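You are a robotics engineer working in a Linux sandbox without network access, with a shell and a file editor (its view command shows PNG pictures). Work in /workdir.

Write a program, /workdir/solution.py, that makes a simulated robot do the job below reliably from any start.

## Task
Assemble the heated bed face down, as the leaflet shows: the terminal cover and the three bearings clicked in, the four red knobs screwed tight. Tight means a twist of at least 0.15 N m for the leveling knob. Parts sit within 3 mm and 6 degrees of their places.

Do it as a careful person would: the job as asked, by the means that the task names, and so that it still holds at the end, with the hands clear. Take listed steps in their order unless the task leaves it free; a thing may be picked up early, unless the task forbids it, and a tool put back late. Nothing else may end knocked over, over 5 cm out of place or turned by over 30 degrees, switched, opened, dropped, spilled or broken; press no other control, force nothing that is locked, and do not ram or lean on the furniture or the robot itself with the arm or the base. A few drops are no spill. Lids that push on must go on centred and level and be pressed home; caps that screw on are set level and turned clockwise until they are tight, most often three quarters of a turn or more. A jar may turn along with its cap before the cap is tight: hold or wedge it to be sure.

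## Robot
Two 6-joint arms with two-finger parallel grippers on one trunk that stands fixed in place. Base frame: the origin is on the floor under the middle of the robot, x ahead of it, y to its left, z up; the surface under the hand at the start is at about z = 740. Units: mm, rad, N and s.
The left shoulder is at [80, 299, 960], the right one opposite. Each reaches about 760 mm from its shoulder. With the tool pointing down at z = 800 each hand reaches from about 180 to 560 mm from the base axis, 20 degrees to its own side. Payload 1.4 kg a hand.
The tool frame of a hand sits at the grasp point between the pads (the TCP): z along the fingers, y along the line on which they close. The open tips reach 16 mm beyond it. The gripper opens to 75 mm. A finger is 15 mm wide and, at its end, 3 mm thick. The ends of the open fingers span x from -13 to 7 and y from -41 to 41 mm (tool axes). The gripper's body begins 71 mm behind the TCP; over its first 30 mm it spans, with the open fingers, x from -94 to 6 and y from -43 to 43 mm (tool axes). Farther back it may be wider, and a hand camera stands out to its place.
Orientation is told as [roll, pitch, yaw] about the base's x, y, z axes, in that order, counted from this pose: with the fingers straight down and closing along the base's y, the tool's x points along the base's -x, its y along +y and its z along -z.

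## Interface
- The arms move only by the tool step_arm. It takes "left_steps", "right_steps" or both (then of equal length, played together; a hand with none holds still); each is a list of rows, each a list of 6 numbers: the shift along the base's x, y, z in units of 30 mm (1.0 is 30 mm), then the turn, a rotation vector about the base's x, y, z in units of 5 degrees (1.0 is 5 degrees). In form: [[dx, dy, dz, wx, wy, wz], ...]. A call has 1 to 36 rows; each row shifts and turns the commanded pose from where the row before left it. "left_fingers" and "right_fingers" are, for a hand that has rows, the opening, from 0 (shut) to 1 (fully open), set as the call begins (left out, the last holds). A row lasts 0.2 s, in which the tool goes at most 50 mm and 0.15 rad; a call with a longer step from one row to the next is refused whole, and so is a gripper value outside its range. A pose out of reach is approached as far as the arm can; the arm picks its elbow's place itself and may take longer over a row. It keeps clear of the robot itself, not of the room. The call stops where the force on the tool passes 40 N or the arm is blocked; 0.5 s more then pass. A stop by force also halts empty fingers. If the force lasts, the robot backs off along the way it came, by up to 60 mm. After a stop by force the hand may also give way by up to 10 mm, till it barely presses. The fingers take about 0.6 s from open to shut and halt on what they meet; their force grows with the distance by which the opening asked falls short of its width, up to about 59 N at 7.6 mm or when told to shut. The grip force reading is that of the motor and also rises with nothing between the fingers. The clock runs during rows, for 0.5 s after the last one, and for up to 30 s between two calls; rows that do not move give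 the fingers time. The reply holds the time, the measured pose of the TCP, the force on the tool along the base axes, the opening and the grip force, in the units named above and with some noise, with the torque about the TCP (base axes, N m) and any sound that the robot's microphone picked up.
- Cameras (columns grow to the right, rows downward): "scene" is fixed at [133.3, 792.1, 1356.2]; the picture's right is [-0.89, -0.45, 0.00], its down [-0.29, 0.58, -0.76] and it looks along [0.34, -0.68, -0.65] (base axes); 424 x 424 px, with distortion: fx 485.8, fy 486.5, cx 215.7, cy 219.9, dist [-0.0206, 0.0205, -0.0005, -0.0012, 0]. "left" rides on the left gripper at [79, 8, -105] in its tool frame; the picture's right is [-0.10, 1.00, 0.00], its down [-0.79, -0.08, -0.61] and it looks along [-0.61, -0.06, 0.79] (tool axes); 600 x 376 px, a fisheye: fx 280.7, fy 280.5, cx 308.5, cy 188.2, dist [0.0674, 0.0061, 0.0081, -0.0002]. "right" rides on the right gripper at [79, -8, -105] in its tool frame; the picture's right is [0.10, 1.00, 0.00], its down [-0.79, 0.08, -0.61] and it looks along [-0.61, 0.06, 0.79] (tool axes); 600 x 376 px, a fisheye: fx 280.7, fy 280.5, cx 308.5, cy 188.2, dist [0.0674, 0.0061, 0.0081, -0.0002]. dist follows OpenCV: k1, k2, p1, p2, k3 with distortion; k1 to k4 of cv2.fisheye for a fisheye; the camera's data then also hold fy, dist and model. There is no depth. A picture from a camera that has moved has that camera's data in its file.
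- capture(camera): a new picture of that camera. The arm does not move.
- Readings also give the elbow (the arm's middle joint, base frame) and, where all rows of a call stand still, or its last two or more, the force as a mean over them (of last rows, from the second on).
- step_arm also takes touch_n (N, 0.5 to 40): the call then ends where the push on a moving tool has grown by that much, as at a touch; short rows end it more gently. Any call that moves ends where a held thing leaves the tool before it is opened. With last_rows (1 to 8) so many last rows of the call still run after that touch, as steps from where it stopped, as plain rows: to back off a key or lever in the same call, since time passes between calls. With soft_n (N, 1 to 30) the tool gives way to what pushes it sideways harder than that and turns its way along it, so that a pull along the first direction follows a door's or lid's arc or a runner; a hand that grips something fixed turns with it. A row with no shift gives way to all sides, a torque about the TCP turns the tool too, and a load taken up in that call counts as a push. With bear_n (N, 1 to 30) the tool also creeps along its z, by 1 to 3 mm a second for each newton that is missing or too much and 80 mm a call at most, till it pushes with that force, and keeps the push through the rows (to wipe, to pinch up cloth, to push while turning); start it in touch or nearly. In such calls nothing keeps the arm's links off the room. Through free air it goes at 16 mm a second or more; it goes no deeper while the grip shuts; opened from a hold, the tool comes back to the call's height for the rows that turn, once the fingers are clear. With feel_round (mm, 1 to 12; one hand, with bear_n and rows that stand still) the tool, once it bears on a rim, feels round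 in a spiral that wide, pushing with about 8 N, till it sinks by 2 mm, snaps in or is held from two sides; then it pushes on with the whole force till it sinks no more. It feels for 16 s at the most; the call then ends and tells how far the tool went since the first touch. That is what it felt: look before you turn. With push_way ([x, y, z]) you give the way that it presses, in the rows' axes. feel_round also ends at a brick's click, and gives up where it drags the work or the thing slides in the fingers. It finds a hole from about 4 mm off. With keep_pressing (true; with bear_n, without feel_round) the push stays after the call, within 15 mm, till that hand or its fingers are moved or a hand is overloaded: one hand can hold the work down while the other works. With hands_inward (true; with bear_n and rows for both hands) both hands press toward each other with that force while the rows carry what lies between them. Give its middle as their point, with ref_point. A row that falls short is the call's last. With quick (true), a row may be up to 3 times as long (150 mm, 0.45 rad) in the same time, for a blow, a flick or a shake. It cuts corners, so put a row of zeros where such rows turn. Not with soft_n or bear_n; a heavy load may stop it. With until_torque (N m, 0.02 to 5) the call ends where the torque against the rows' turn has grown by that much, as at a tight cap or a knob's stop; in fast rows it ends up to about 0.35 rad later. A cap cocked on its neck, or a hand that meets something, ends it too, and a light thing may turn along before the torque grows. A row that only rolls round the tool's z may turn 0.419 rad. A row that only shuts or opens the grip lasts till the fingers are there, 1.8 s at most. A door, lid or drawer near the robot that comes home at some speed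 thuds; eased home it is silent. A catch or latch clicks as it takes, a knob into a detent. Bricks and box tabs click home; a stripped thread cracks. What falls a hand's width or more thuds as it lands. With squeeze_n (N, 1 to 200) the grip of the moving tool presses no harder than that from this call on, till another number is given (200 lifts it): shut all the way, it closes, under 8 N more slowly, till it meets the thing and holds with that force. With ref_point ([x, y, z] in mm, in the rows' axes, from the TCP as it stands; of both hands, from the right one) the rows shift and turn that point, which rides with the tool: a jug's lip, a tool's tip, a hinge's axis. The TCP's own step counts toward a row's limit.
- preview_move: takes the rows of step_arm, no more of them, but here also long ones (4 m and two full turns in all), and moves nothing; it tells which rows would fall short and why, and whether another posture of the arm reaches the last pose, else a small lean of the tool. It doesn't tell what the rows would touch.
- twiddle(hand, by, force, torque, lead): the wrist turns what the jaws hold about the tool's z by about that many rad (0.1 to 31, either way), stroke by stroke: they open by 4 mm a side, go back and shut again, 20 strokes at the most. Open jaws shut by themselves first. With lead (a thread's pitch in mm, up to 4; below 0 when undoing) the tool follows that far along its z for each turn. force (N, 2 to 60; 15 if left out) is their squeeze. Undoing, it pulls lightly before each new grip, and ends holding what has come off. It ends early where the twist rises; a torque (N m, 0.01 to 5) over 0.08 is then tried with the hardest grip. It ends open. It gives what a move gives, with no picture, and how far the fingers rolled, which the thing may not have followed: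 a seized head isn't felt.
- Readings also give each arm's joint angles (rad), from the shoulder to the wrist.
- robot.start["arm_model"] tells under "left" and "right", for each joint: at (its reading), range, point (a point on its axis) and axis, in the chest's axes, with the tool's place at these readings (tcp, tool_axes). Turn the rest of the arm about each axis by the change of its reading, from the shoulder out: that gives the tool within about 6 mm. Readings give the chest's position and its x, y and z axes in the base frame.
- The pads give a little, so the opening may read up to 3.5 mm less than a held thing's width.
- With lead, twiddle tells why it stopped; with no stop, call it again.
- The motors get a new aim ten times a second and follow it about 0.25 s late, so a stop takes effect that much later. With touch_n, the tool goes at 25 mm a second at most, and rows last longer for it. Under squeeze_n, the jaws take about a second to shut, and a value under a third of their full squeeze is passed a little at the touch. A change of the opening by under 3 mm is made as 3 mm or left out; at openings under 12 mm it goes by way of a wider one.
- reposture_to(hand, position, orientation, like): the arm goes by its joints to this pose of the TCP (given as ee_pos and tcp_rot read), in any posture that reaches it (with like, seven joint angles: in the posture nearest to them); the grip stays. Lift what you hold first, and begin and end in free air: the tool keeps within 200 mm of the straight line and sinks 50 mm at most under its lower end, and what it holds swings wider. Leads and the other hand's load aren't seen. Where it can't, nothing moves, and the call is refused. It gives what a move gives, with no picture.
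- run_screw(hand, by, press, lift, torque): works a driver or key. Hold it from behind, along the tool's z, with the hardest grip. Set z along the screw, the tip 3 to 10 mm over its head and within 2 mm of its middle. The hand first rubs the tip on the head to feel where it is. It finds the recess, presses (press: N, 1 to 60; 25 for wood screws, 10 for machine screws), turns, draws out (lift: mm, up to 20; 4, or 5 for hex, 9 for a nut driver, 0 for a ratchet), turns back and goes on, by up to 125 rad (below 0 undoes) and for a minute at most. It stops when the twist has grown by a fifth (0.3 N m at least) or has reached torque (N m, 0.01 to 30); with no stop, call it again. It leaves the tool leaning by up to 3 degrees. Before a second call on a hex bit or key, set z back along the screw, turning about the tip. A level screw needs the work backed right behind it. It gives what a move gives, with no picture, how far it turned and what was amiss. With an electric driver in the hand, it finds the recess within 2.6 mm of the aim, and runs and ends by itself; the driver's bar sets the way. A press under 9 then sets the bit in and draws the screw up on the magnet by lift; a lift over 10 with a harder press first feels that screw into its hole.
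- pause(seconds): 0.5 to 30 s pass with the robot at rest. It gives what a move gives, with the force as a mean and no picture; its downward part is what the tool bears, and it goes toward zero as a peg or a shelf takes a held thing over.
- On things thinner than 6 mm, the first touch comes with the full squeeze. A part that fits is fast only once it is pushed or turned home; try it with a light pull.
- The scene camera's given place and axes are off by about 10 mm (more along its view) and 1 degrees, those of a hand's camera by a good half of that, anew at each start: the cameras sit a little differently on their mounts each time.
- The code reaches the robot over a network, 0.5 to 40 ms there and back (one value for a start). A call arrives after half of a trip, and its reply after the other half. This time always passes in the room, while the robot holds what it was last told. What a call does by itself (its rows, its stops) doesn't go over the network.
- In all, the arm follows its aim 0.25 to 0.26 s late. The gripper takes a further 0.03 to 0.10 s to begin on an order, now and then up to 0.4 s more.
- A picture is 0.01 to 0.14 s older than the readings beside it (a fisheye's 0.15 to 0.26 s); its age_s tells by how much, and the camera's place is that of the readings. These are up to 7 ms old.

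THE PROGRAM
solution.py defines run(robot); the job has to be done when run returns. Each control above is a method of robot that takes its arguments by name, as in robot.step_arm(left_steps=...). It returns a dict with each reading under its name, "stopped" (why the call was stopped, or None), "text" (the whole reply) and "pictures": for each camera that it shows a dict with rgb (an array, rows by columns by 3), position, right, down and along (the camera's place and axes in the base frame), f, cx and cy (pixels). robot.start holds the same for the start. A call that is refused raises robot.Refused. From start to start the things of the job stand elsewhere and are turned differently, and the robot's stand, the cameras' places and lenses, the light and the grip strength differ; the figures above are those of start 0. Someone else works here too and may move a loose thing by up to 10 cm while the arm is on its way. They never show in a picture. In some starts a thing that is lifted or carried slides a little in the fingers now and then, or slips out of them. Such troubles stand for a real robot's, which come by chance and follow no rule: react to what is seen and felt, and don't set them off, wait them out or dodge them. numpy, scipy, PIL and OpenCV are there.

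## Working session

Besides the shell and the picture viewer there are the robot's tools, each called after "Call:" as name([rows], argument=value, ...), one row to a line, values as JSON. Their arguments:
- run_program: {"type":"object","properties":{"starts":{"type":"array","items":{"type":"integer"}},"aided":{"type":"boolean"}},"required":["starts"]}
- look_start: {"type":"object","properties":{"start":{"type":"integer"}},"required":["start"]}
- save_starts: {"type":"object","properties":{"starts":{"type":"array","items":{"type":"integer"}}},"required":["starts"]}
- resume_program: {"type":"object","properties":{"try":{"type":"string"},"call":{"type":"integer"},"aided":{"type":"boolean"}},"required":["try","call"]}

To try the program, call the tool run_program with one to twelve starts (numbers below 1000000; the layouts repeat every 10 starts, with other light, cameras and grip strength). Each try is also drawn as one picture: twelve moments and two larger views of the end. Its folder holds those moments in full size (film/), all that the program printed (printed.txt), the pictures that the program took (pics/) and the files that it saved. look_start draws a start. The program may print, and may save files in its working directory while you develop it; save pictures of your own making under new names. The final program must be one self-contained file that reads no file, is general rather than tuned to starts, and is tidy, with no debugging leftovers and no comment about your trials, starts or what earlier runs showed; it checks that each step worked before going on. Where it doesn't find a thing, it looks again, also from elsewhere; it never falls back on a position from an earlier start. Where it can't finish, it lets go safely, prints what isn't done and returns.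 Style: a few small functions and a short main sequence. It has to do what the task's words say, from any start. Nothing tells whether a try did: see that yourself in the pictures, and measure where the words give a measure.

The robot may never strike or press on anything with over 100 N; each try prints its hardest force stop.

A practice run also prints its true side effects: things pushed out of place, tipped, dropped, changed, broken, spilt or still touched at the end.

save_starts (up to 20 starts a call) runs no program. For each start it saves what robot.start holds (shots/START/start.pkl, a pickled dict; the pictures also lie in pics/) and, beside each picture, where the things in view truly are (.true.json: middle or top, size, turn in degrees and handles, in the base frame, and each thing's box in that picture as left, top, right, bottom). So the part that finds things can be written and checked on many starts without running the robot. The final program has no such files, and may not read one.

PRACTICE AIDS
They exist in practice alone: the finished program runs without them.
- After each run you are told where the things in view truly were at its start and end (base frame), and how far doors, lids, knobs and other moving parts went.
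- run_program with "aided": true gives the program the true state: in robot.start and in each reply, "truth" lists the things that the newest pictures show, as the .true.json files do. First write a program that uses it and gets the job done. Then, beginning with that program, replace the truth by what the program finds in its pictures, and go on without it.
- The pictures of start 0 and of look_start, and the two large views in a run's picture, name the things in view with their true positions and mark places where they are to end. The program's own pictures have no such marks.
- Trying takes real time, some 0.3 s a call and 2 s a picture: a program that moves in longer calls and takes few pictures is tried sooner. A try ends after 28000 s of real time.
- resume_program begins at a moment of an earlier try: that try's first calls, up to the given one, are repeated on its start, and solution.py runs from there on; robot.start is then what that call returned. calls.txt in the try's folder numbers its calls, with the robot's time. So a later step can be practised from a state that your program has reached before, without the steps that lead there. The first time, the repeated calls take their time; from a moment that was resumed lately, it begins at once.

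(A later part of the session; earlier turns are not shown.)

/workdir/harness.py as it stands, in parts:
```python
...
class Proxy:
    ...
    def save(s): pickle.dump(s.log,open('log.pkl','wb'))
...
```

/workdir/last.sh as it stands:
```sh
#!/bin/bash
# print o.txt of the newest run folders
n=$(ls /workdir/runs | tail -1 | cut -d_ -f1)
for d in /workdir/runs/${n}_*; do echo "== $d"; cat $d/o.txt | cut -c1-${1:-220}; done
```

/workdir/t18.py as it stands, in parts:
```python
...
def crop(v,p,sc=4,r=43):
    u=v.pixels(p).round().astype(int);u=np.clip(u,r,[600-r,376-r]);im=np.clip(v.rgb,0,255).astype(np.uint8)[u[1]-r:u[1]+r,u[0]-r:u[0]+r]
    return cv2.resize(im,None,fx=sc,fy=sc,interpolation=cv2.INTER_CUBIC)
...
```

```bash
cd /workdir && ./last.sh 150 | grep -v "T heated bed \[470.0, 100.0"
```

```text
== /workdir/runs/035_start0
plan carriage 5.7 right 90 36 [ 0.86  1.12  0.91  0.7  -0.5  -0.82]
carriage hover [-1.7 -1.9  0.2  0.1  0.2  0.1] 0.82
shut tcp [ 449.  -226.6  764.5] cmd [ 449.  -226.7  764.5] F [-0.95, 0.13, -0.14] T [-0.01, -0.01, -0.04] w 33.4 55.4 dq [ 1  0  0  1 -1  0] None 
held [-0.7 -0.2 -0.5 -0.1  0.1 -0.1] 0.87
free z [-0.  0. -0. -0.  0. -0.] 0.87
pad in part [-0.   0.7 18. ]
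   look bed [-3.  -3.3 -0.1 -0.   0.  -0.2] 0.33 hand [0. 0. 0.] 0.49
   look bed [ 0.  -0.1  0.  -0.   0.  -0.1] 0.2 hand [ 0.1  0.  -0. ] 0.45
  settle 0.83 miss [0.59 0.69] h 0.9 turn [ 0.1 -0.   0.3]
   look bed [ 0.  -0.2 -0.  -0.  -0.  -0. ] 0.2 hand [ 0.1  0.  -0. ] 0.45
  settle 0.82 miss [0.65 0.52] h 0.9 turn [ 0.1 -0.1  0.1]
   look bed [ 0. -0. -0. -0. -0. -0.] 0.2 hand [ 0.1  0.  -0. ] 0.46
  settle 0.84 miss [0.65 0.53] h 0.9 turn [ 0.1 -0.1  0.2]
 DAB 0.6 [ 0.9  0.9 -0.7 -0.1  0.1  0.2] F [-9.0, -10.5, 6.2] w 33.4 dq [ 0 56 11 -6  1 -2]  
   look bed [ 0.  -0.3 -1.2 -0.  -0.  -0.1] 0.2 hand [0.1 0.  0. ] 0.46
   in touch [-1.13  0.89  0.55]
   T bed carriage [468.0, 100.0, 798.0] -90.0 0 [786.0, 811.0]
   look bed [-0.   1.   0.1  0.   0.   0. ] 0.2 hand [-0.5 -0.   0.3] 0.45
  settle 1.01 miss [ 0.82 -0.81] h 0.9 turn [ 0.1  0.3 -0.1]
   look bed [-0.   0.3  0.2  0.   0.   0.1] 0.21 hand [-0.5 -0.   0.3] 0.46
  settle 0.74 miss [ 0.21 -0.36] h 1.5 turn [ 0.1  0.3 -0. ]
 DAB 0.7 [ 0.3 -0.9 -0.7 -0.2  0.3 -0. ] F [-3.7, -3.9, 3.2] w 33.4 dq [ 0 60  1  0  3 -1]  
   look bed [ 0.  -1.1 -1.1 -0.  -0.  -0.1] 0.2 hand [-0.5 -0.   0.3] 0.45
   in touch [-0.14  0.28  0.56]
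   T bed carriage [467.0, 100.0, 799.0] -90.0 0 [786.0, 811.0]
   look bed [ 0.  -0.1  0.5  0.   0.   0. ] 0.22 hand [-1.  -0.1  0.6] 0.45
  settle 0.98 miss [ 0.63 -0.32] h 1.7 turn [0.3 0.2 0. ]
   look bed [-0.   0.2 -0.  -0.   0.  -0.1] 0.21 hand [-1.  -0.1  0.6] 0.43
  settle 1.40 miss [-0.22 -0.68] h 1.7 turn [0.1 0.6 0.4]
   look bed [ 0.  -0.6  0.1 -0.   0.   0.1] 0.22 hand [-1.  -0.1  0.6] 0.47
  settle 1.09 miss [0.   0.41] h 3.1 turn [ 0.   0.7 -0.1]
 DAB 0.2 [ 0.4  0.8 -0.2 -0.2  0.7 -0.1] F [-1.5, 0.9, 4.8] w 33.4 dq [-1 59 -2  5  3  0]  
   look bed [ 0.  -0.7 -0.9 -0.  -0.  -0. ] 0.19 hand [-1.  -0.1  0.6] 0.43
   in touch [-1.47  0.4   0.7 ]
   T bed carriage [466.0, 101.0, 799.0] -90.0 0 [786.0, 812.0]
   look bed [ 0.  -0.1  0.2  0.   0.  -0. ] 0.21 hand [-1.7 -0.2  0.9] 0.4
  settle 1.51 miss [0.54 0.12] h 2.0 turn [-0.3  0.8 -0.2]
   look bed [ 0.  -0.   0.2  0.   0.  -0. ] 0.22 hand [-1.7 -0.2  0.9] 0.41
  settle 1.51 miss [0.54 0.13] h 2.0 turn [-0.3  0.8 -0.2]
   look bed [0.  0.  0.2 0.  0.  0. ] 0.22 hand [-1.7 -0.2  0.9] 0.4
  settle 1.50 miss [0.54 0.13] h 2.0 turn [-0.3  0.8 -0.2]
 DAB 0.5 [ 0.6  1.1 -0.5 -0.4  0.9 -0.1] F [-3.8, -2.9, 3.3] w 33.4 dq [-1 59  1  3  1  0]  
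   look bed [ 0.   0.1 -0.9 -0.  -0.   0.1] 0.2 hand [-1.7 -0.2  0.9] 0.4
   in touch [-1.03  0.58  0.59]
   T bed carriage [466.0, 100.0, 799.0] -90.0 1 [786.0, 813.0]
   look bed [-0.   0.7  0.3  0.   0.   0. ] 0.21 hand [-2.2 -0.3  1.1] 0.38
  settle 1.16 miss [ 0.21 -0.62] h 2.8 turn [-0.2  0.7 -0.1]
   look bed [ 0. -0.  0.  0. -0. -0.] 0.22 hand [-2.2 -0.3  1.1] 0.37
  settle 1.33 miss [-0.15 -0.36] h 4.0 turn [-0.2  0.7 -0.1]
 DAB 0.7 [ 0.6  0.  -0.8 -0.5  1.  -0.1] F [-9.6, -10.6, 2.4] w 33.4 dq [ 1 50  9 -2 -1  0]  
   look bed [ 0.  -1.7  0.6  0.   0.  -0. ] 0.12 hand [-2.1 -0.3  1.1] 0.39
   in touch [-1.76  0.58 -1.32]
   T bed carriage [465.0, 100.0, 799.0] -90.0 0 [786.0, 812.0]
   T bed carriage [465.0, 101.0, 799.0] -90.0 0 [786.0, 812.0]
1 [ 1.7  2.4 23.3  0.1 -1.   0. ] F [-3.7, -1.3, 2.9] w 33.4 dq [ -5  20  17 -29   9  -1]  
   T bed carriage [467.0, 103.0, 798.0] -90.0 0 [786.0, 811.0]
   T bed carriage [467.0, 103.0, 798.0] -90.0 0 [786.0, 811.0]
calls 155
plan bearing 0.8 left 0 6 [-0.52  0.8   1.48  0.83 -0.14 -1.02]
bearing hover [-1.4  1.1  0.   0.   0.  -1.5] 0.61
shut tcp [406.3 338.5 756.9] cmd [406.5 338.6 756.8] F [-0.14, -0.33, 0.04] T [-0.01, -0.08, 0.06] w 13.8 54.7 dq [ 0  0  0 -1  3 -1] None 
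held [0.  0.5 0.  0.  0.  0.5] 0.74
free z [ 0.   0.1  0.2  0.   0.  -0. ] 0.71
pad in part [0.8 0.1 8. ]
   look bed [ 0.3 -2.4  0.1 -0.  -0.  -0.3] 0.03 hand [0. 0. 0.] 0
   look bed [ 0.4 -1.6  0.4  0.  -0.   0.1] 0.03 hand [0. 0. 0.] 0
  settle 8.84 miss [-7.26  6.04] h 21.7 turn [ 0.4  1.  -0.1]
   look bed [-1.8 -1.7 -0.  -0.  -0.   1. ] 0.06 hand [0. 0. 0.] 0
  settle 8.50 miss [-5.24  7.96] h 21.5 turn [ 0.2  0.9 -1. ]
   look bed [-1.5 -1.6  0.  -0.  -0.  -0.1] 0.06 hand [0. 0. 0.] 0
  settle 8.89 miss [-4.27  7.07] h 21.6 turn [-1.1  1.5  0.5]
 DAB -20.9 [ 4.1  2.2 20.9 -1.1  1.6  0.4] F [-7.6, 4.3, 23.1] w 13.8 dq [ -1  53  43 -64  -5   0]  
   look bed [ 1.4 -0.9 -0.1 -0.  -0.   0.1] 0.06 hand [0. 0. 0.] 0
   in touch [-3.02  2.78 20.96]
F3 [ 4.   1.6 28.5 -0.6  0.4  0.5] F [-1.4, 3.0, 25.5] w 13.8 dq [-13  52  65 -99  10   4]  
F6 [ 4.   1.8 28.  -0.4  0.2  0.5] F [-4.1, 3.9, 28.6] w 13.8 dq [ -11   68   69 -100    1    1]  
F10 [ 2.3  2.9 23.6 -0.1  0.7  0.5] F [-2.6, 3.9, 31.7] w 13.8 dq [ -11   78   78 -107   -4    1]  
F15 [ 2.4  2.9 23.1 -0.1  0.7  0.4] F [-8.4, 6.1, 34.3] w 13.8 dq [ -11  101   92 -115  -10    0]  
F20 [ 5.2  2.8 31.6 -0.3 -0.1  0.6] F [0.1, -0.1, 2.7] w 13.8 dq [-1  2  2 -3 -2  0]  stops so far: 1
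F25 [ 0.5  5.3 22.   0.7  0.2  0.2] F [-0.2, -0.1, 34.3] w 13.8 dq [  -6  161   94 -117  -39   -3]  stops so far: 1
F30 [ 5.4  3.4 31.6  0.5 -1.4  0.3] F [-0.2, -0.9, 2.6] w 13.8 dq [ 0  3  0 -1 -2  0]  stops so far: 2
F35 [ 5.6  3.6 31.6  0.6 -1.5  0.3] F [-0.7, -0.7, 2.1] w 13.8 dq [-1  2  0 -1  0  0]  stops so far: 3, the hardest at 41 N
   T heated bed [472.0, 99.0, 763.0] -90.0 0 [740.0, 786.0]
   T bed carriage [468.0, 102.0, 798.0] -90.0 0 [786.0, 811.0]
   T linear bearing [433.0, 94.0, 805.0] -89.0 1 [798.0, 813.0]
   T linear bearing [315.0, 232.0, 747.0] -21.0 0 [740.0, 755.0]
   T linear bearing [602.0, 303.0, 747.0] -72.0 0 [740.0, 755.0]
   T bed carriage [467.0, 102.0, 798.0] -90.0 0 [786.0, 811.0]
   T linear bearing [431.0, 94.0, 801.0] -91.0 16 [789.0, 812.0]
   T linear bearing [315.0, 232.0, 747.0] -21.0 0 [740.0, 755.0]
   T linear bearing [602.0, 303.0, 747.0] -72.0 0 [740.0, 755.0]
plan bearing 0.5 left 0 9 [-0.38  0.99  1.12  0.99 -0.2  -1.17]
bearing hover [-1.3  0.9 -0.   0.   0.  -1.5] 0.44
bearing hover [-1.2  1.  -0.   0.   0.  -1.2] 0.41
shut tcp [319.6 239.8 758.1] cmd [319.4 239.9 758.2] F [1.26, -0.36, -0.11] T [0.03, 0.04, 0.01] w 13.7 48.5 dq [ 0  0  0  1 -1  1] None stops so far:
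held [ 0.1  0.4  0.   0.   0.  -1.1] 0.73
free z [-0.1  0.   0.1  0.   0.  -0. ] 0.73
pad in part [ 0.2 -0.1  9.3]
   look bed [ 0.3  0.2 -0.3  0.  -0.   1.8] 0.04 hand [0. 0. 0.] 0
   look bed [1.1 1.4 0.2 0.  0.  0.3] 0.04 hand [0. 0. 0.] 0
  settle 7.22 miss [-6.47  1.06] h 18.0 turn [-0.5  1.6 -0.5]
   look bed [-0.9  5.  -0.7  0.   0.   2.1] 0.07 hand [0. 0. 0.] 0
  settle 6.66 miss [-3.74 -4.76] h 18.0 turn [-0.1  2.  -2.2]
   look bed [-1.7  2.3 -0.3  0.   0.  -0.4] 0.05 hand [0. 0. 0.] 0
  settle 8.99 miss [-0.54 -4.92] h 16.9 turn [ 1.2  0.2 -0.8]
 DAB -16.2 [ 5.8 -7.3 16.2  1.3  0.3 -0.8] F [-11.8, 2.8, 17.1] w 13.8 dq [  2  45  38 -34  13   6]  stops so far: 3, the hardest at 41 N
   look bed [-0.4  0.4 -0.2  0.   0.  -0.1] 0.05 hand [0. 0. 0.] 0
   in touch [ 8.08  5.53 16.12]
F3 [ 5.5 -7.6 24.3  0.3 -1.7 -0.7] F [-0.9, -1.4, 20.8] w 13.8 dq [ 16  45  55 -51 -16  -3]  stops so far: 3, the hardest at 41 N
F6 [ 5.7 -7.6 23.6  0.2 -2.  -0.7] F [-4.0, -0.5, 22.1] w 13.8 dq [ 16  67  50 -40 -17  -5]  stops so far: 3, the hardest at 41 N
F10 [ 5.8 -7.4 22.7  0.2 -1.8 -0.8] F [-10.6, 1.4, 25.8] w 13.8 dq [ 15  84  68 -48 -18  -4]  stops so far: 3, the hardest at 41 N
F15 [ 4.1 -6.8 17.9  0.5 -1.1 -0.7] F [-7.9, 0.8, 29.1] w 13.8 dq [ 15  99  88 -58 -18  -5]  stops so far: 3, the hardest at 41 N
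F20 [ 6.1 -8.9 26.3  0.1 -1.7 -1. ] F [0.0, -0.7, 2.0] w 13.8 dq [2 2 0 0 1 0]  stops so far: 4, the hardest at 41 N
F25 [ 1.4 -6.  17.3  0.5 -0.7 -1.1] F [0.0, -2.3, 30.3] w 13.9 dq [ 15 159 106 -67 -19   0]  stops so far: 4, the hardest at 41 N
F30 [ 6.2 -8.7 26.  -0.  -2.  -1.3] F [1.9, -1.2, 2.1] w 13.8 dq [1 2 1 0 0 0]  stops so far: 5, the hardest at 41 N
F35 [ 6.3 -8.7 22.6 -0.2 -2.6 -1.4] F [0.8, -1.4, 2.6] w 13.9 dq [1 3 1 0 0 0]  stops so far: 6, the hardest at 41 N
   T heated bed [473.0, 99.0, 763.0] -90.0 0 [740.0, 786.0]
   T bed carriage [470.0, 101.0, 798.0] -89.0 0 [786.0, 811.0]
   T linear bearing [433.0, 93.0, 801.0] -91.0 16 [789.0, 812.0]
   T linear bearing [506.0, 128.0, 800.0] -88.0 6 [791.0, 810.0]
   T linear bearing [602.0, 303.0, 747.0] -72.0 0 [740.0, 755.0]
   T bed carriage [468.0, 101.0, 798.0] -89.0 0 [786.0, 811.0]
   T linear bearing [432.0, 93.0, 801.0] -90.0 16 [789.0, 812.0]
   T linear bearing [503.0, 130.0, 798.0] -89.0 30 [788.0, 809.0]
   T linear bearing [602.0, 303.0, 747.0] -72.0 0 [740.0, 755.0]
plan bearing 9.1 left 0 36 [-0.33  0.92  1.32  0.69 -0.64 -1.15]
bearing hover [-2.4  1.4  0.   0.   0.  -0.5] 0.64
shut tcp [603.6 321.3 755.3] cmd [603.4 321.3 755.3] F [-7.39, -1.39, 0.53] T [0.01, 0.01, -0.01] w 13.7 47.2 dq [ 0 -1  4 -2 -2  0] None stops so far
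held [ 0.2 -0.8  0.2  0.   0.  -1. ] 0.9
free z [-0.2  0.9  0.5  0.   0.  -0.1] 0.92
pad in part [-1.7  0.   8. ]
   look bed [ 1.7  1.6 -0.1  0.  -0.   0. ] 0.02 hand [0. 0. 0.] 0
   look bed [ 0.1  1.6 -0.   0.  -0.  -0.3] 0.03 hand [0. 0. 0.] 0
  settle 8.95 miss [-6.21 -4.99] h 18.1 turn [-0.7  0.8 -0.1]
   look bed [ 1.1  0.9 -0.  -0.  -0.  -0.4] 0.02 hand [0. 0. 0.] 0
  settle 9.69 miss [-5.78 -5.64] h 17.6 turn [-0.1  1.4 -0.8]
   look bed [ 0.2  2.  -0.   0.   0.   0.2] 0.02 hand [0. 0. 0.] 0
  settle 9.67 miss [-4.27 -7.07] h 17.4 turn [ 0.2  1.  -2.3]
 DAB -16.3 [ 2.1 -9.2 16.3  0.2  1.3 -2.3] F [-12.9, 5.2, 21.3] w 14.0 dq [ -1  51  43 -43  34   5]  stops so far: 6, the hardest at 41 N
   look bed [-2.1  4.6  0.7 -0.  -0.   0.7] 0.04 hand [0. 0. 0.] 0
   in touch [14.39  3.62 15.61]
F3 [ 2.8 -8.7 24.1 -2.   0.1 -1.6] F [-2.2, 4.0, 22.1] w 14.0 dq [  1  30  80 -75  61  21]  stops so far: 6, the hardest at 41 N
F6 [ 1.8 -9.6 22.9 -2.3  0.3 -1.3] F [-3.5, 3.7, 23.6] w 14.0 dq [  1  48  81 -55  88  12]  stops so far: 6, the hardest at 41 N
F10 [ 2.  -8.8 21.8 -2.2  0.5 -1.2] F [-10.8, 5.5, 26.5] w 14.0 dq [  0  68  97 -45 116  11]  stops so far: 6, the hardest at 41 N
F15 [-0.  -8.3 16.5 -1.9  1.1 -1.2] F [-8.4, 4.8, 31.1] w 14.0 dq [  1  87 113 -29 151   9]  stops so far: 6, the hardest at 41 N
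F20 [  1.9 -11.   26.6  -3.    0.8  -1.1] F [-4.0, 1.6, 0.9] w 14.0 dq [-1  2  2 -2  7 -1]  stops so far: 7, the hardest at 41 N
F25 [-2.6 -5.5 14.6 -2.1  0.8 -0.6] F [0.6, 0.3, 30.0] w 14.0 dq [ -3 165 100  41 223  -1]  stops so far: 7, the hardest at 41 N
F30 [  2.4 -10.4  26.7  -3.5  -0.6  -0.9] F [-1.6, -0.1, 0.3] w 14.0 dq [0 2 2 0 8 0]  stops so far: 8, the hardest at 41 N
F35 [  2.5 -10.2  26.8  -3.5  -0.8  -0.9] F [-2.0, -0.2, 0.9] w 14.0 dq [-1  3  1  0  8  0]  stops so far: 9, the hardest at 41 N
   T heated bed [476.0, 97.0, 763.0] -90.0 0 [740.0, 786.0]
   T bed carriage [471.0, 100.0, 798.0] -89.0 0 [786.0, 811.0]
   T linear bearing [435.0, 91.0, 801.0] -90.0 16 [789.0, 812.0]
   T linear bearing [506.0, 129.0, 798.0] -89.0 30 [788.0, 809.0]
   T linear bearing [508.0, 63.0, 801.0] -91.0 7 [791.0, 811.0]
   T bed carriage [471.0, 100.0, 798.0] -89.0 0 [786.0, 811.0]
   T linear bearing [435.0, 91.0, 801.0] -90.0 16 [789.0, 812.0]
   T linear bearing [506.0, 129.0, 798.0] -89.0 30 [788.0, 809.0]
   T linear bearing [506.0, 65.0, 801.0] -79.0 16 [789.0, 812.0]
```

```bash
cd /workdir && ls runs/035_start0 | head -12; python3 -c "
from PIL import Image
import glob
f=sorted(glob.glob('runs/035_start0/d*'))
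a=Image.open([x for x in f if 'over' in x][0]);b=Image.open([x for x in f if 'touch' in x][0])
W=Image.new('RGB',(1200,1100));W.paste(a.crop((0,0,1200,550)),(0,0));W.paste(b.crop((0,0,1200,550)),(0,550));W.save('v/a.png')"
```

```text
calls.txt
d001_held.png
d002_over.png
d003_touch.png
d004_touch.png
d005_touch.png
d006_touch.png
d007_touch.png
d008_in.png
d009_in.png
d010_done.png
d011_held.png
```

View /workdir/v/a.png

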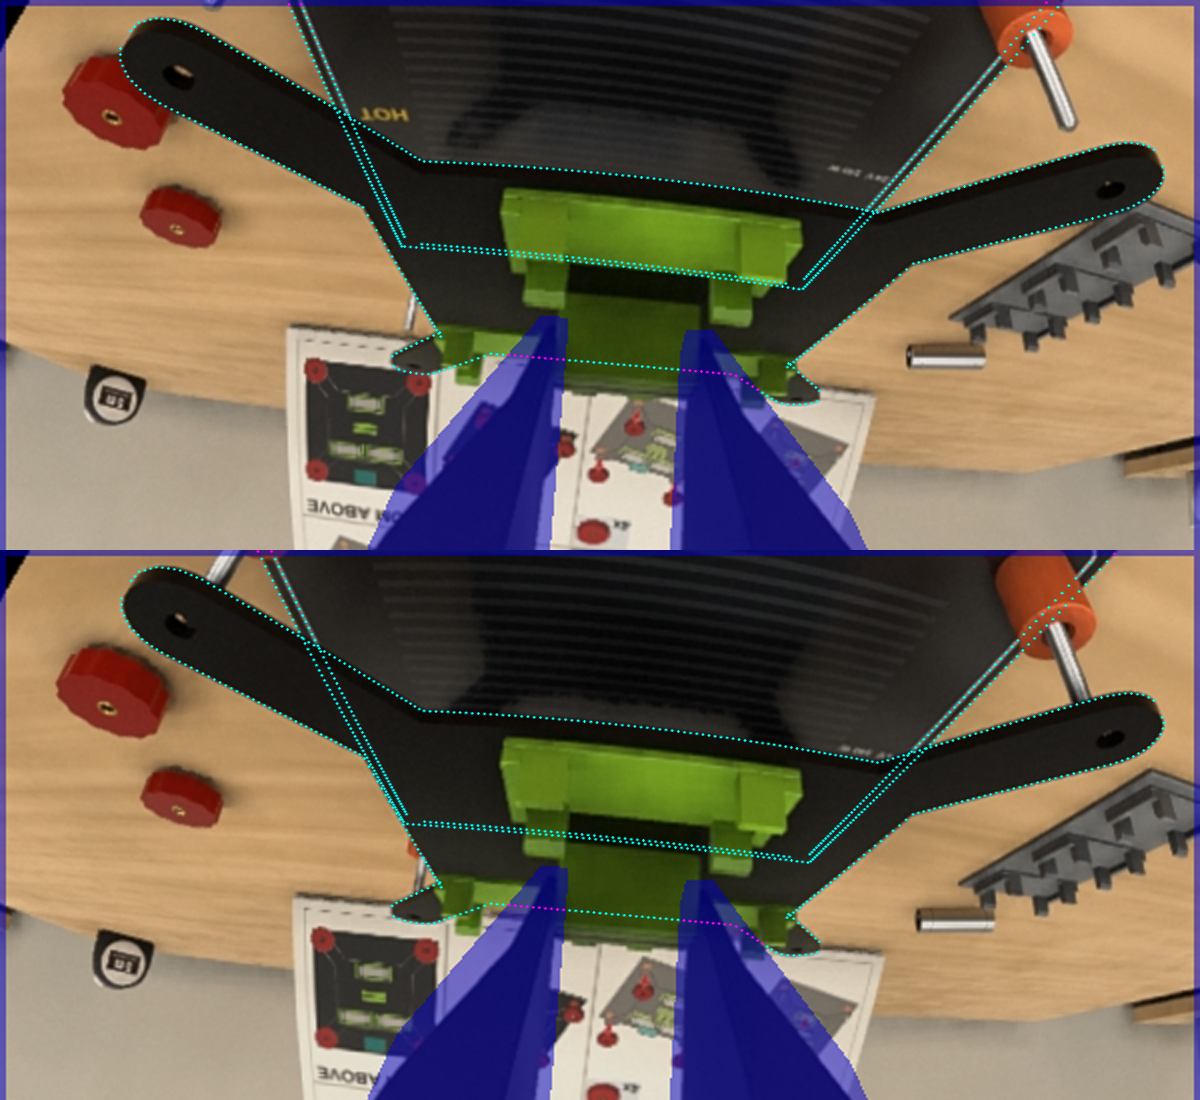

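```bash
cd /workdir && ls && wc -l p*.py rig.py dbg.py harness.py && cat p1_base.py
```

```text
__pycache__
crops.py
d_calib.py
dbg.py
dev.py
ex.py
harness.py
last.sh
lay.py
mont.py
p1_base.py
p2_vision.py
p3_things.py
p4_calib.py
p5_hands.py
pics
rig.py
runs
sh.py
shots
sol.py
solution.py
start0
t1.py
t10.py
t11.py
t12.py
t13.py
t14.py
t15.py
t16.py
t17.py
t18.py
t19.py
t2.py
t20.py
t21.py
t22.py
t23.py
t24.py
t25.py
t26.py
t3.py
t4.py
t5.py
t6.py
t7.py
t8.py
t9.py
v
vis.py
  271 p1_base.py
  200 p2_vision.py
  172 p3_things.py
   60 p4_calib.py
   41 p5_hands.py
  158 rig.py
   37 dbg.py
   25 harness.py
  964 total
"""Assemble the heated bed face down, in the order of the leaflet.

Each arm is first calibrated against the bed with its hand camera. Every part is
then found by colour, measured by fitting its outline, and set by eye and feel.
Frames are 4x4 matrices in the base frame; lengths are in mm, angles in rad.
"""
import itertools

import cv2
import numpy as np
from scipy.optimize import least_squares
from scipy.spatial import ConvexHull
from scipy.spatial.transform import Rotation

TABLE = 740.0
DEG = np.pi / 180


class Trouble(Exception):
    """A step did not work."""


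# ---------------------------------------------------------------- frames

def frame(at=(0, 0, 0), turn=(0, 0, 0)):
    m = np.eye(4)
    m[:3, :3], m[:3, 3] = cv2.Rodrigues(np.array(turn, float))[0], at
    return m


def spin(axis, angle):
    return frame(turn=np.eye(3)[axis] * angle)


def lifted(m, height):
    return frame((0, 0, height)) @ m


def apply(m, points):
    return np.asarray(points, float) @ m[:3, :3].T + m[:3, 3]


def gap(a, b):
    """Shift and turn, in base axes, that lead from frame a to frame b."""
    return np.r_[b[:3, 3] - a[:3, 3], Rotation.from_matrix(b[:3, :3] @ a[:3, :3].T).as_rotvec()]


def moved(m, step):
    return frame(m[:3, 3] + step[:3], step[3:]) @ frame(-m[:3, 3]) @ m


def heading(m):
    return np.arctan2(m[1, 0], m[0, 0])


def wrap(angle, period=2 * np.pi):
    return (angle + period / 2) % period - period / 2


inv, norm = np.linalg.inv, np.linalg.norm
DOWN = spin(1, np.pi)


# ---------------------------------------------------------------- kinematics

LINKS = [(2, (0, 0, 0), 0), (1, (20, 0, 0), 0), (1, (0, 0, 264), -np.pi / 2),
         (1, (245, 0, 60), -np.pi / 2), (0, (0, 0, -74), 0), (2, (0, 0, 0), 0)]
FLANGE = frame((-44, 0, -166.3)) @ DOWN
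LOWEST = np.array([-2.4, -1.45, 0.55, -1.47, -1.47, -2.0])
HIGHEST = np.array([2.4, 1.95, 2.95, 1.47, 1.47, 2.0])
FRICTION = np.array([6, 21, 15, 13, 11, 11]) * 1e-3      # lag of a moving joint
WRIST_LAG = np.array([0, 0, 0, 0.8, 0.6, 0.6])           # in rows
BREAKAWAY = np.array([11, 26, 20, 17, 14, 12]) * 1e-3    # a pulse moves a joint from here on,
RESPONSE = np.array([0.8, 1.3, 1.3, 0.9, 0.85, 0.85])   # by this share of the rest,
JERK = np.array([2.5, 4.5, 5, 2.5, 1.5, 1.5]) * 1e-3     # with this scatter
BACKLASH = np.array([1.1, 0, 0, 0.3, 0.3, 0.3]) * 1e-3
SAG = 1 + np.array([0, 7, 4, 1.5, -6.5, 0]) * 1e-3      # true angle for each radian read
LEAN = np.array([0, -0.0143])                          # of the trunk, about x and y


def chain(base, joints):
    """Frames of the six joints and of the tool."""
    frames = [frame(base)]
    for (axis, offset, zero), angle in zip(LINKS, joints):
        frames.append(frames[-1] @ frame(offset, np.eye(3)[axis] * (angle + zero)))
    return frames[1:] + [frames[-1] @ FLANGE]


def jacobian(base, joints, point):
    frames = chain(base, joints)
    axes = np.array([m[:3, link[0]] for m, link in zip(frames, LINKS)])
    return np.vstack([np.cross(axes, [point - m[:3, 3] for m in frames[:6]]).T, axes.T])


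def inverse(tool):
    """Joint angles for a tool frame; the elbow stays straight where it is too far."""
    wrist = tool @ inv(FLANGE)
    swing = np.arctan2(wrist[1, 3], wrist[0, 3])
    wrist = spin(2, -swing) @ wrist
    pitch, lean = np.arctan2(wrist[0, 2], wrist[2, 2]), -np.arcsin(wrist[1, 2])
    roll = heading(spin(0, -lean) @ spin(1, -pitch) @ wrist)
    out, up = wrist[0, 3] - 20 + 74 * np.sin(pitch), wrist[2, 3] + 74 * np.cos(pitch)
    upper, fore = 264, np.hypot(245, 60)
    bend = np.arccos(np.clip((out ** 2 + up ** 2 - upper ** 2 - fore ** 2) / (2 * upper * fore), -1, 1))
    shoulder = np.arctan2(out, up) - np.arctan2(fore * np.sin(bend), upper + fore * np.cos(bend))
    elbow = bend + np.arctan2(60, 245)
    return np.array([swing, shoulder, elbow, pitch + np.pi - shoulder - elbow, lean, roll])


def margin(joints):
    """How far the joints are inside their range."""
    return min((joints - LOWEST).min(), (HIGHEST - joints).min())


# ---------------------------------------------------------------- the arm

class Arm:
    """One arm, steered joint by joint so that friction can be allowed for."""

    def __init__(self, robot, name):
        self.robot, self.name, self.side = robot, name, 1 if name == "left" else -1
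        self.base = np.array([60, 300.0 * self.side, 960])
        picture = robot.start["pictures"][name]
        axes = np.array([picture["right"], picture["down"], picture["along"]]).T
        given = frame(picture["position"], Rotation.from_matrix(axes).as_rotvec())
        self.mount = inv(self.read_tool(robot.start)) @ given
        self.errors = np.zeros(17)            # joint zeros, base shift and lean, camera shift and turn
        self.joints = self.aim = self.read_joints(robot.start)
        self.way, self.balance = np.zeros(6), 1
        self.take(robot.start)

    def read_tool(self, reply):
        turn = Rotation.from_euler("xyz", reply[self.name + "_tcp_rot"]).as_rotvec()
        return frame(reply[self.name + "_ee_pos"], turn) @ DOWN

    def read_joints(self, reply):
        q, tool = reply[self.name + "_joint angles"], self.read_tool(reply)
        joints = np.array([-self.side * q[0], q[1], q[3], q[4], self.side * (q[5] - np.pi / 2), self.side * q[6]])
        scale = np.array([4, 4, 4, 1500, 1500, 1500])
        jac = scale[:, None] * jacobian(self.base, joints, tool[:3, 3])
        miss = scale * gap(chain(self.base, joints)[-1], tool)
        return joints + np.linalg.solve(jac.T @ jac + np.eye(6) * 1500 ** 2, jac.T @ miss)

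    def take(self, reply):
        joints = self.read_joints(reply)
        self.went, self.joints, self.reply = joints - self.joints, joints, reply
        self.way = np.clip(self.way + self.went / 0.004, -1, 1)
        self.width = reply[self.name + "_width"]
        return reply

    def stand(self, errors):
        return frame(self.base + errors[6:9], (*LEAN + errors[9:11], 0))

    def tool(self, joints=None, way=None, errors=None):
        """Where the tool truly is at these readings."""
        joints = self.joints if joints is None else joints
        way = self.way if way is None else way
        errors = self.errors if errors is None else errors
        return self.stand(errors) @ chain((0, 0, 0), joints * SAG + errors[:6] - BACKLASH * way)[-1]

    def eye(self, errors=None):
        """The camera in the tool frame."""
        errors = self.errors if errors is None else errors
        return self.mount @ frame(errors[11:14], errors[14:])

    def solve(self, tool):
        return (inverse(inv(self.stand(self.errors)) @ tool) - self.errors[:6]) / SAG

    def play(self, aims, opening=None, **options):
        """Send the motors through these joint angles, a row or more each."""
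        rows = []
        for aim in aims:
            for count in itertools.count(1):
                tools = [chain(self.base, joints)[-1] for joints in np.linspace(self.aim, aim, count + 1)]
                steps = np.array([gap(*pair) for pair in zip(tools, tools[1:])])
                if max(norm(steps[:, :3], axis=1).max() / 48, norm(steps[:, 3:], axis=1).max() / 0.145,
                       abs(aim - self.aim).max() / count / 0.25) < 1:
                    break
            rows += (steps / np.repeat([30, 5 * DEG], 3)).tolist()
            self.aim = aim
        if opening is not None:
            options[self.name + "_fingers"] = float(np.clip(opening / 75, 0, 1))
        before = self.joints
        for first in range(0, len(rows), 36):
            reply = self.take(self.robot.step_arm(**{self.name + "_steps": rows[first:first + 36]}, **options))
            if any("out of reach" in key for key in reply):
                self.rest()
                raise Trouble("the %s arm fell short of a pose" % self.name)
            if reply["stopped"]:
                self.rest()
                break
        self.went = self.joints - before
        return reply

    def rest(self):
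        """Tell the motors to stay where they are."""
        self.aim = self.joints
        try:
            self.take(self.robot.reposture_to(hand=self.name, position=self.reply[self.name + "_ee_pos"],
                                              orientation=self.reply[self.name + "_tcp_rot"]))
        except self.robot.Refused:
            pass

    def follow(self, path, opening=None):
        """Go through these joint angles in free air, leading each joint by its friction and lag."""
        path = np.array([self.joints, *path, path[-1], path[-1]])
        ahead = np.diff(path, axis=0)
        going = abs(path - path[0]).max(0) > 0.002
        way, aims = np.zeros(6), []
        for k in range(len(ahead) - 1):
            way = np.where(going & (abs(ahead[k]) > 1e-4), np.sign(ahead[k]), way)
            aims.append(path[k + 1] + FRICTION * way + WRIST_LAG * ahead[k + 1])
        reply = self.play(aims + [aims[-1], path[-1]], opening)
        if not reply["stopped"]:
            self.aim = self.aim - 0.3 * going * np.clip(path[-1] - self.joints, -0.03, 0.03)
        return reply

    def nudge(self, step):
        """Shift joints a little by a short pulse, and leave them at rest."""
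        goal = self.joints + step
        pulse = self.joints + np.sign(step) * BREAKAWAY + step / RESPONSE
        self.play([pulse, pulse, goal])
        self.aim = self.aim - 0.002 * np.sign(step) * (self.went * step < 0.3 * step ** 2)

    def line(self, tool, pace=15, opening=None):
        """Go straight to a tool frame, by about pace mm a row."""
        here = self.tool(way=0)
        step = gap(here, tool)
        count = int(max(norm(step[:3]), norm(step[3:]) * 300) / pace) + 1
        path = [self.solve(moved(here, step * k / count)) for k in range(1, count + 1)]
        return self.follow(path, opening)

    def travel(self, tool, height=110, opening=None):
        """Go to a tool frame by the joints, with the grasp point at least this far over the table."""
        here = self.tool(way=0)
        up, over = (lifted(m, max(TABLE + height - m[2, 3], 0)) for m in (here, tool))
        path = []
        for start, end, pace in ((here, up, 0.06), (up, over, 0.1), (over, tool, 0.06)):
            start, end = self.solve(start), self.solve(end)
            for joints in np.linspace(start, end, int(abs(end - start).max() / pace) + 2)[1:]:
                sag = min(self.tool(start)[2, 3], self.tool(end)[2, 3]) - self.tool(joints)[2, 3]
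                path.append(self.solve(lifted(self.tool(joints, 0), sag)) if sag > 2 else joints)
        return self.follow(path, opening)

    def settle(self, tool, point=(0, 0, 0), within=0.5, lever=50, rise=1.0):
        """Creep to a tool frame, judged at a point of the tool, with as few joints as will do."""
        weight, goal = np.array([1, 1, rise, lever, lever, lever]), tool @ frame(point)
        for _ in range(12):
            here = self.tool() @ frame(point)
            miss = weight * gap(here, goal)
            if norm(miss) < within:
                break
            jac = weight[:, None] * jacobian(self.base, self.joints, here[:3, 3])
            step = fewest_joints(jac, miss)
            if not step.any():
                break
            self.nudge(step + 0.5 * np.sign(step) * BACKLASH * (1 - np.sign(step) * self.way))
        return norm(weight * gap(self.tool() @ frame(point), goal))


def fewest_joints(jac, miss):
    """The joint step that leaves the least miss, given that each joint moved adds its scatter."""
    best, least = np.zeros(6), miss @ miss
    for use in map(np.array, itertools.product((False, True), repeat=6)):
        part = jac[:, use]
        step = np.linalg.solve(part.T @ part + np.eye(use.sum()) * 200, part.T @ miss)
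        cost = norm(part @ step - miss) ** 2 + 0.4 * norm(part * JERK[use]) ** 2
        if cost < least:
            best, least = np.zeros(6), cost
            best[use] = step
    return best
```

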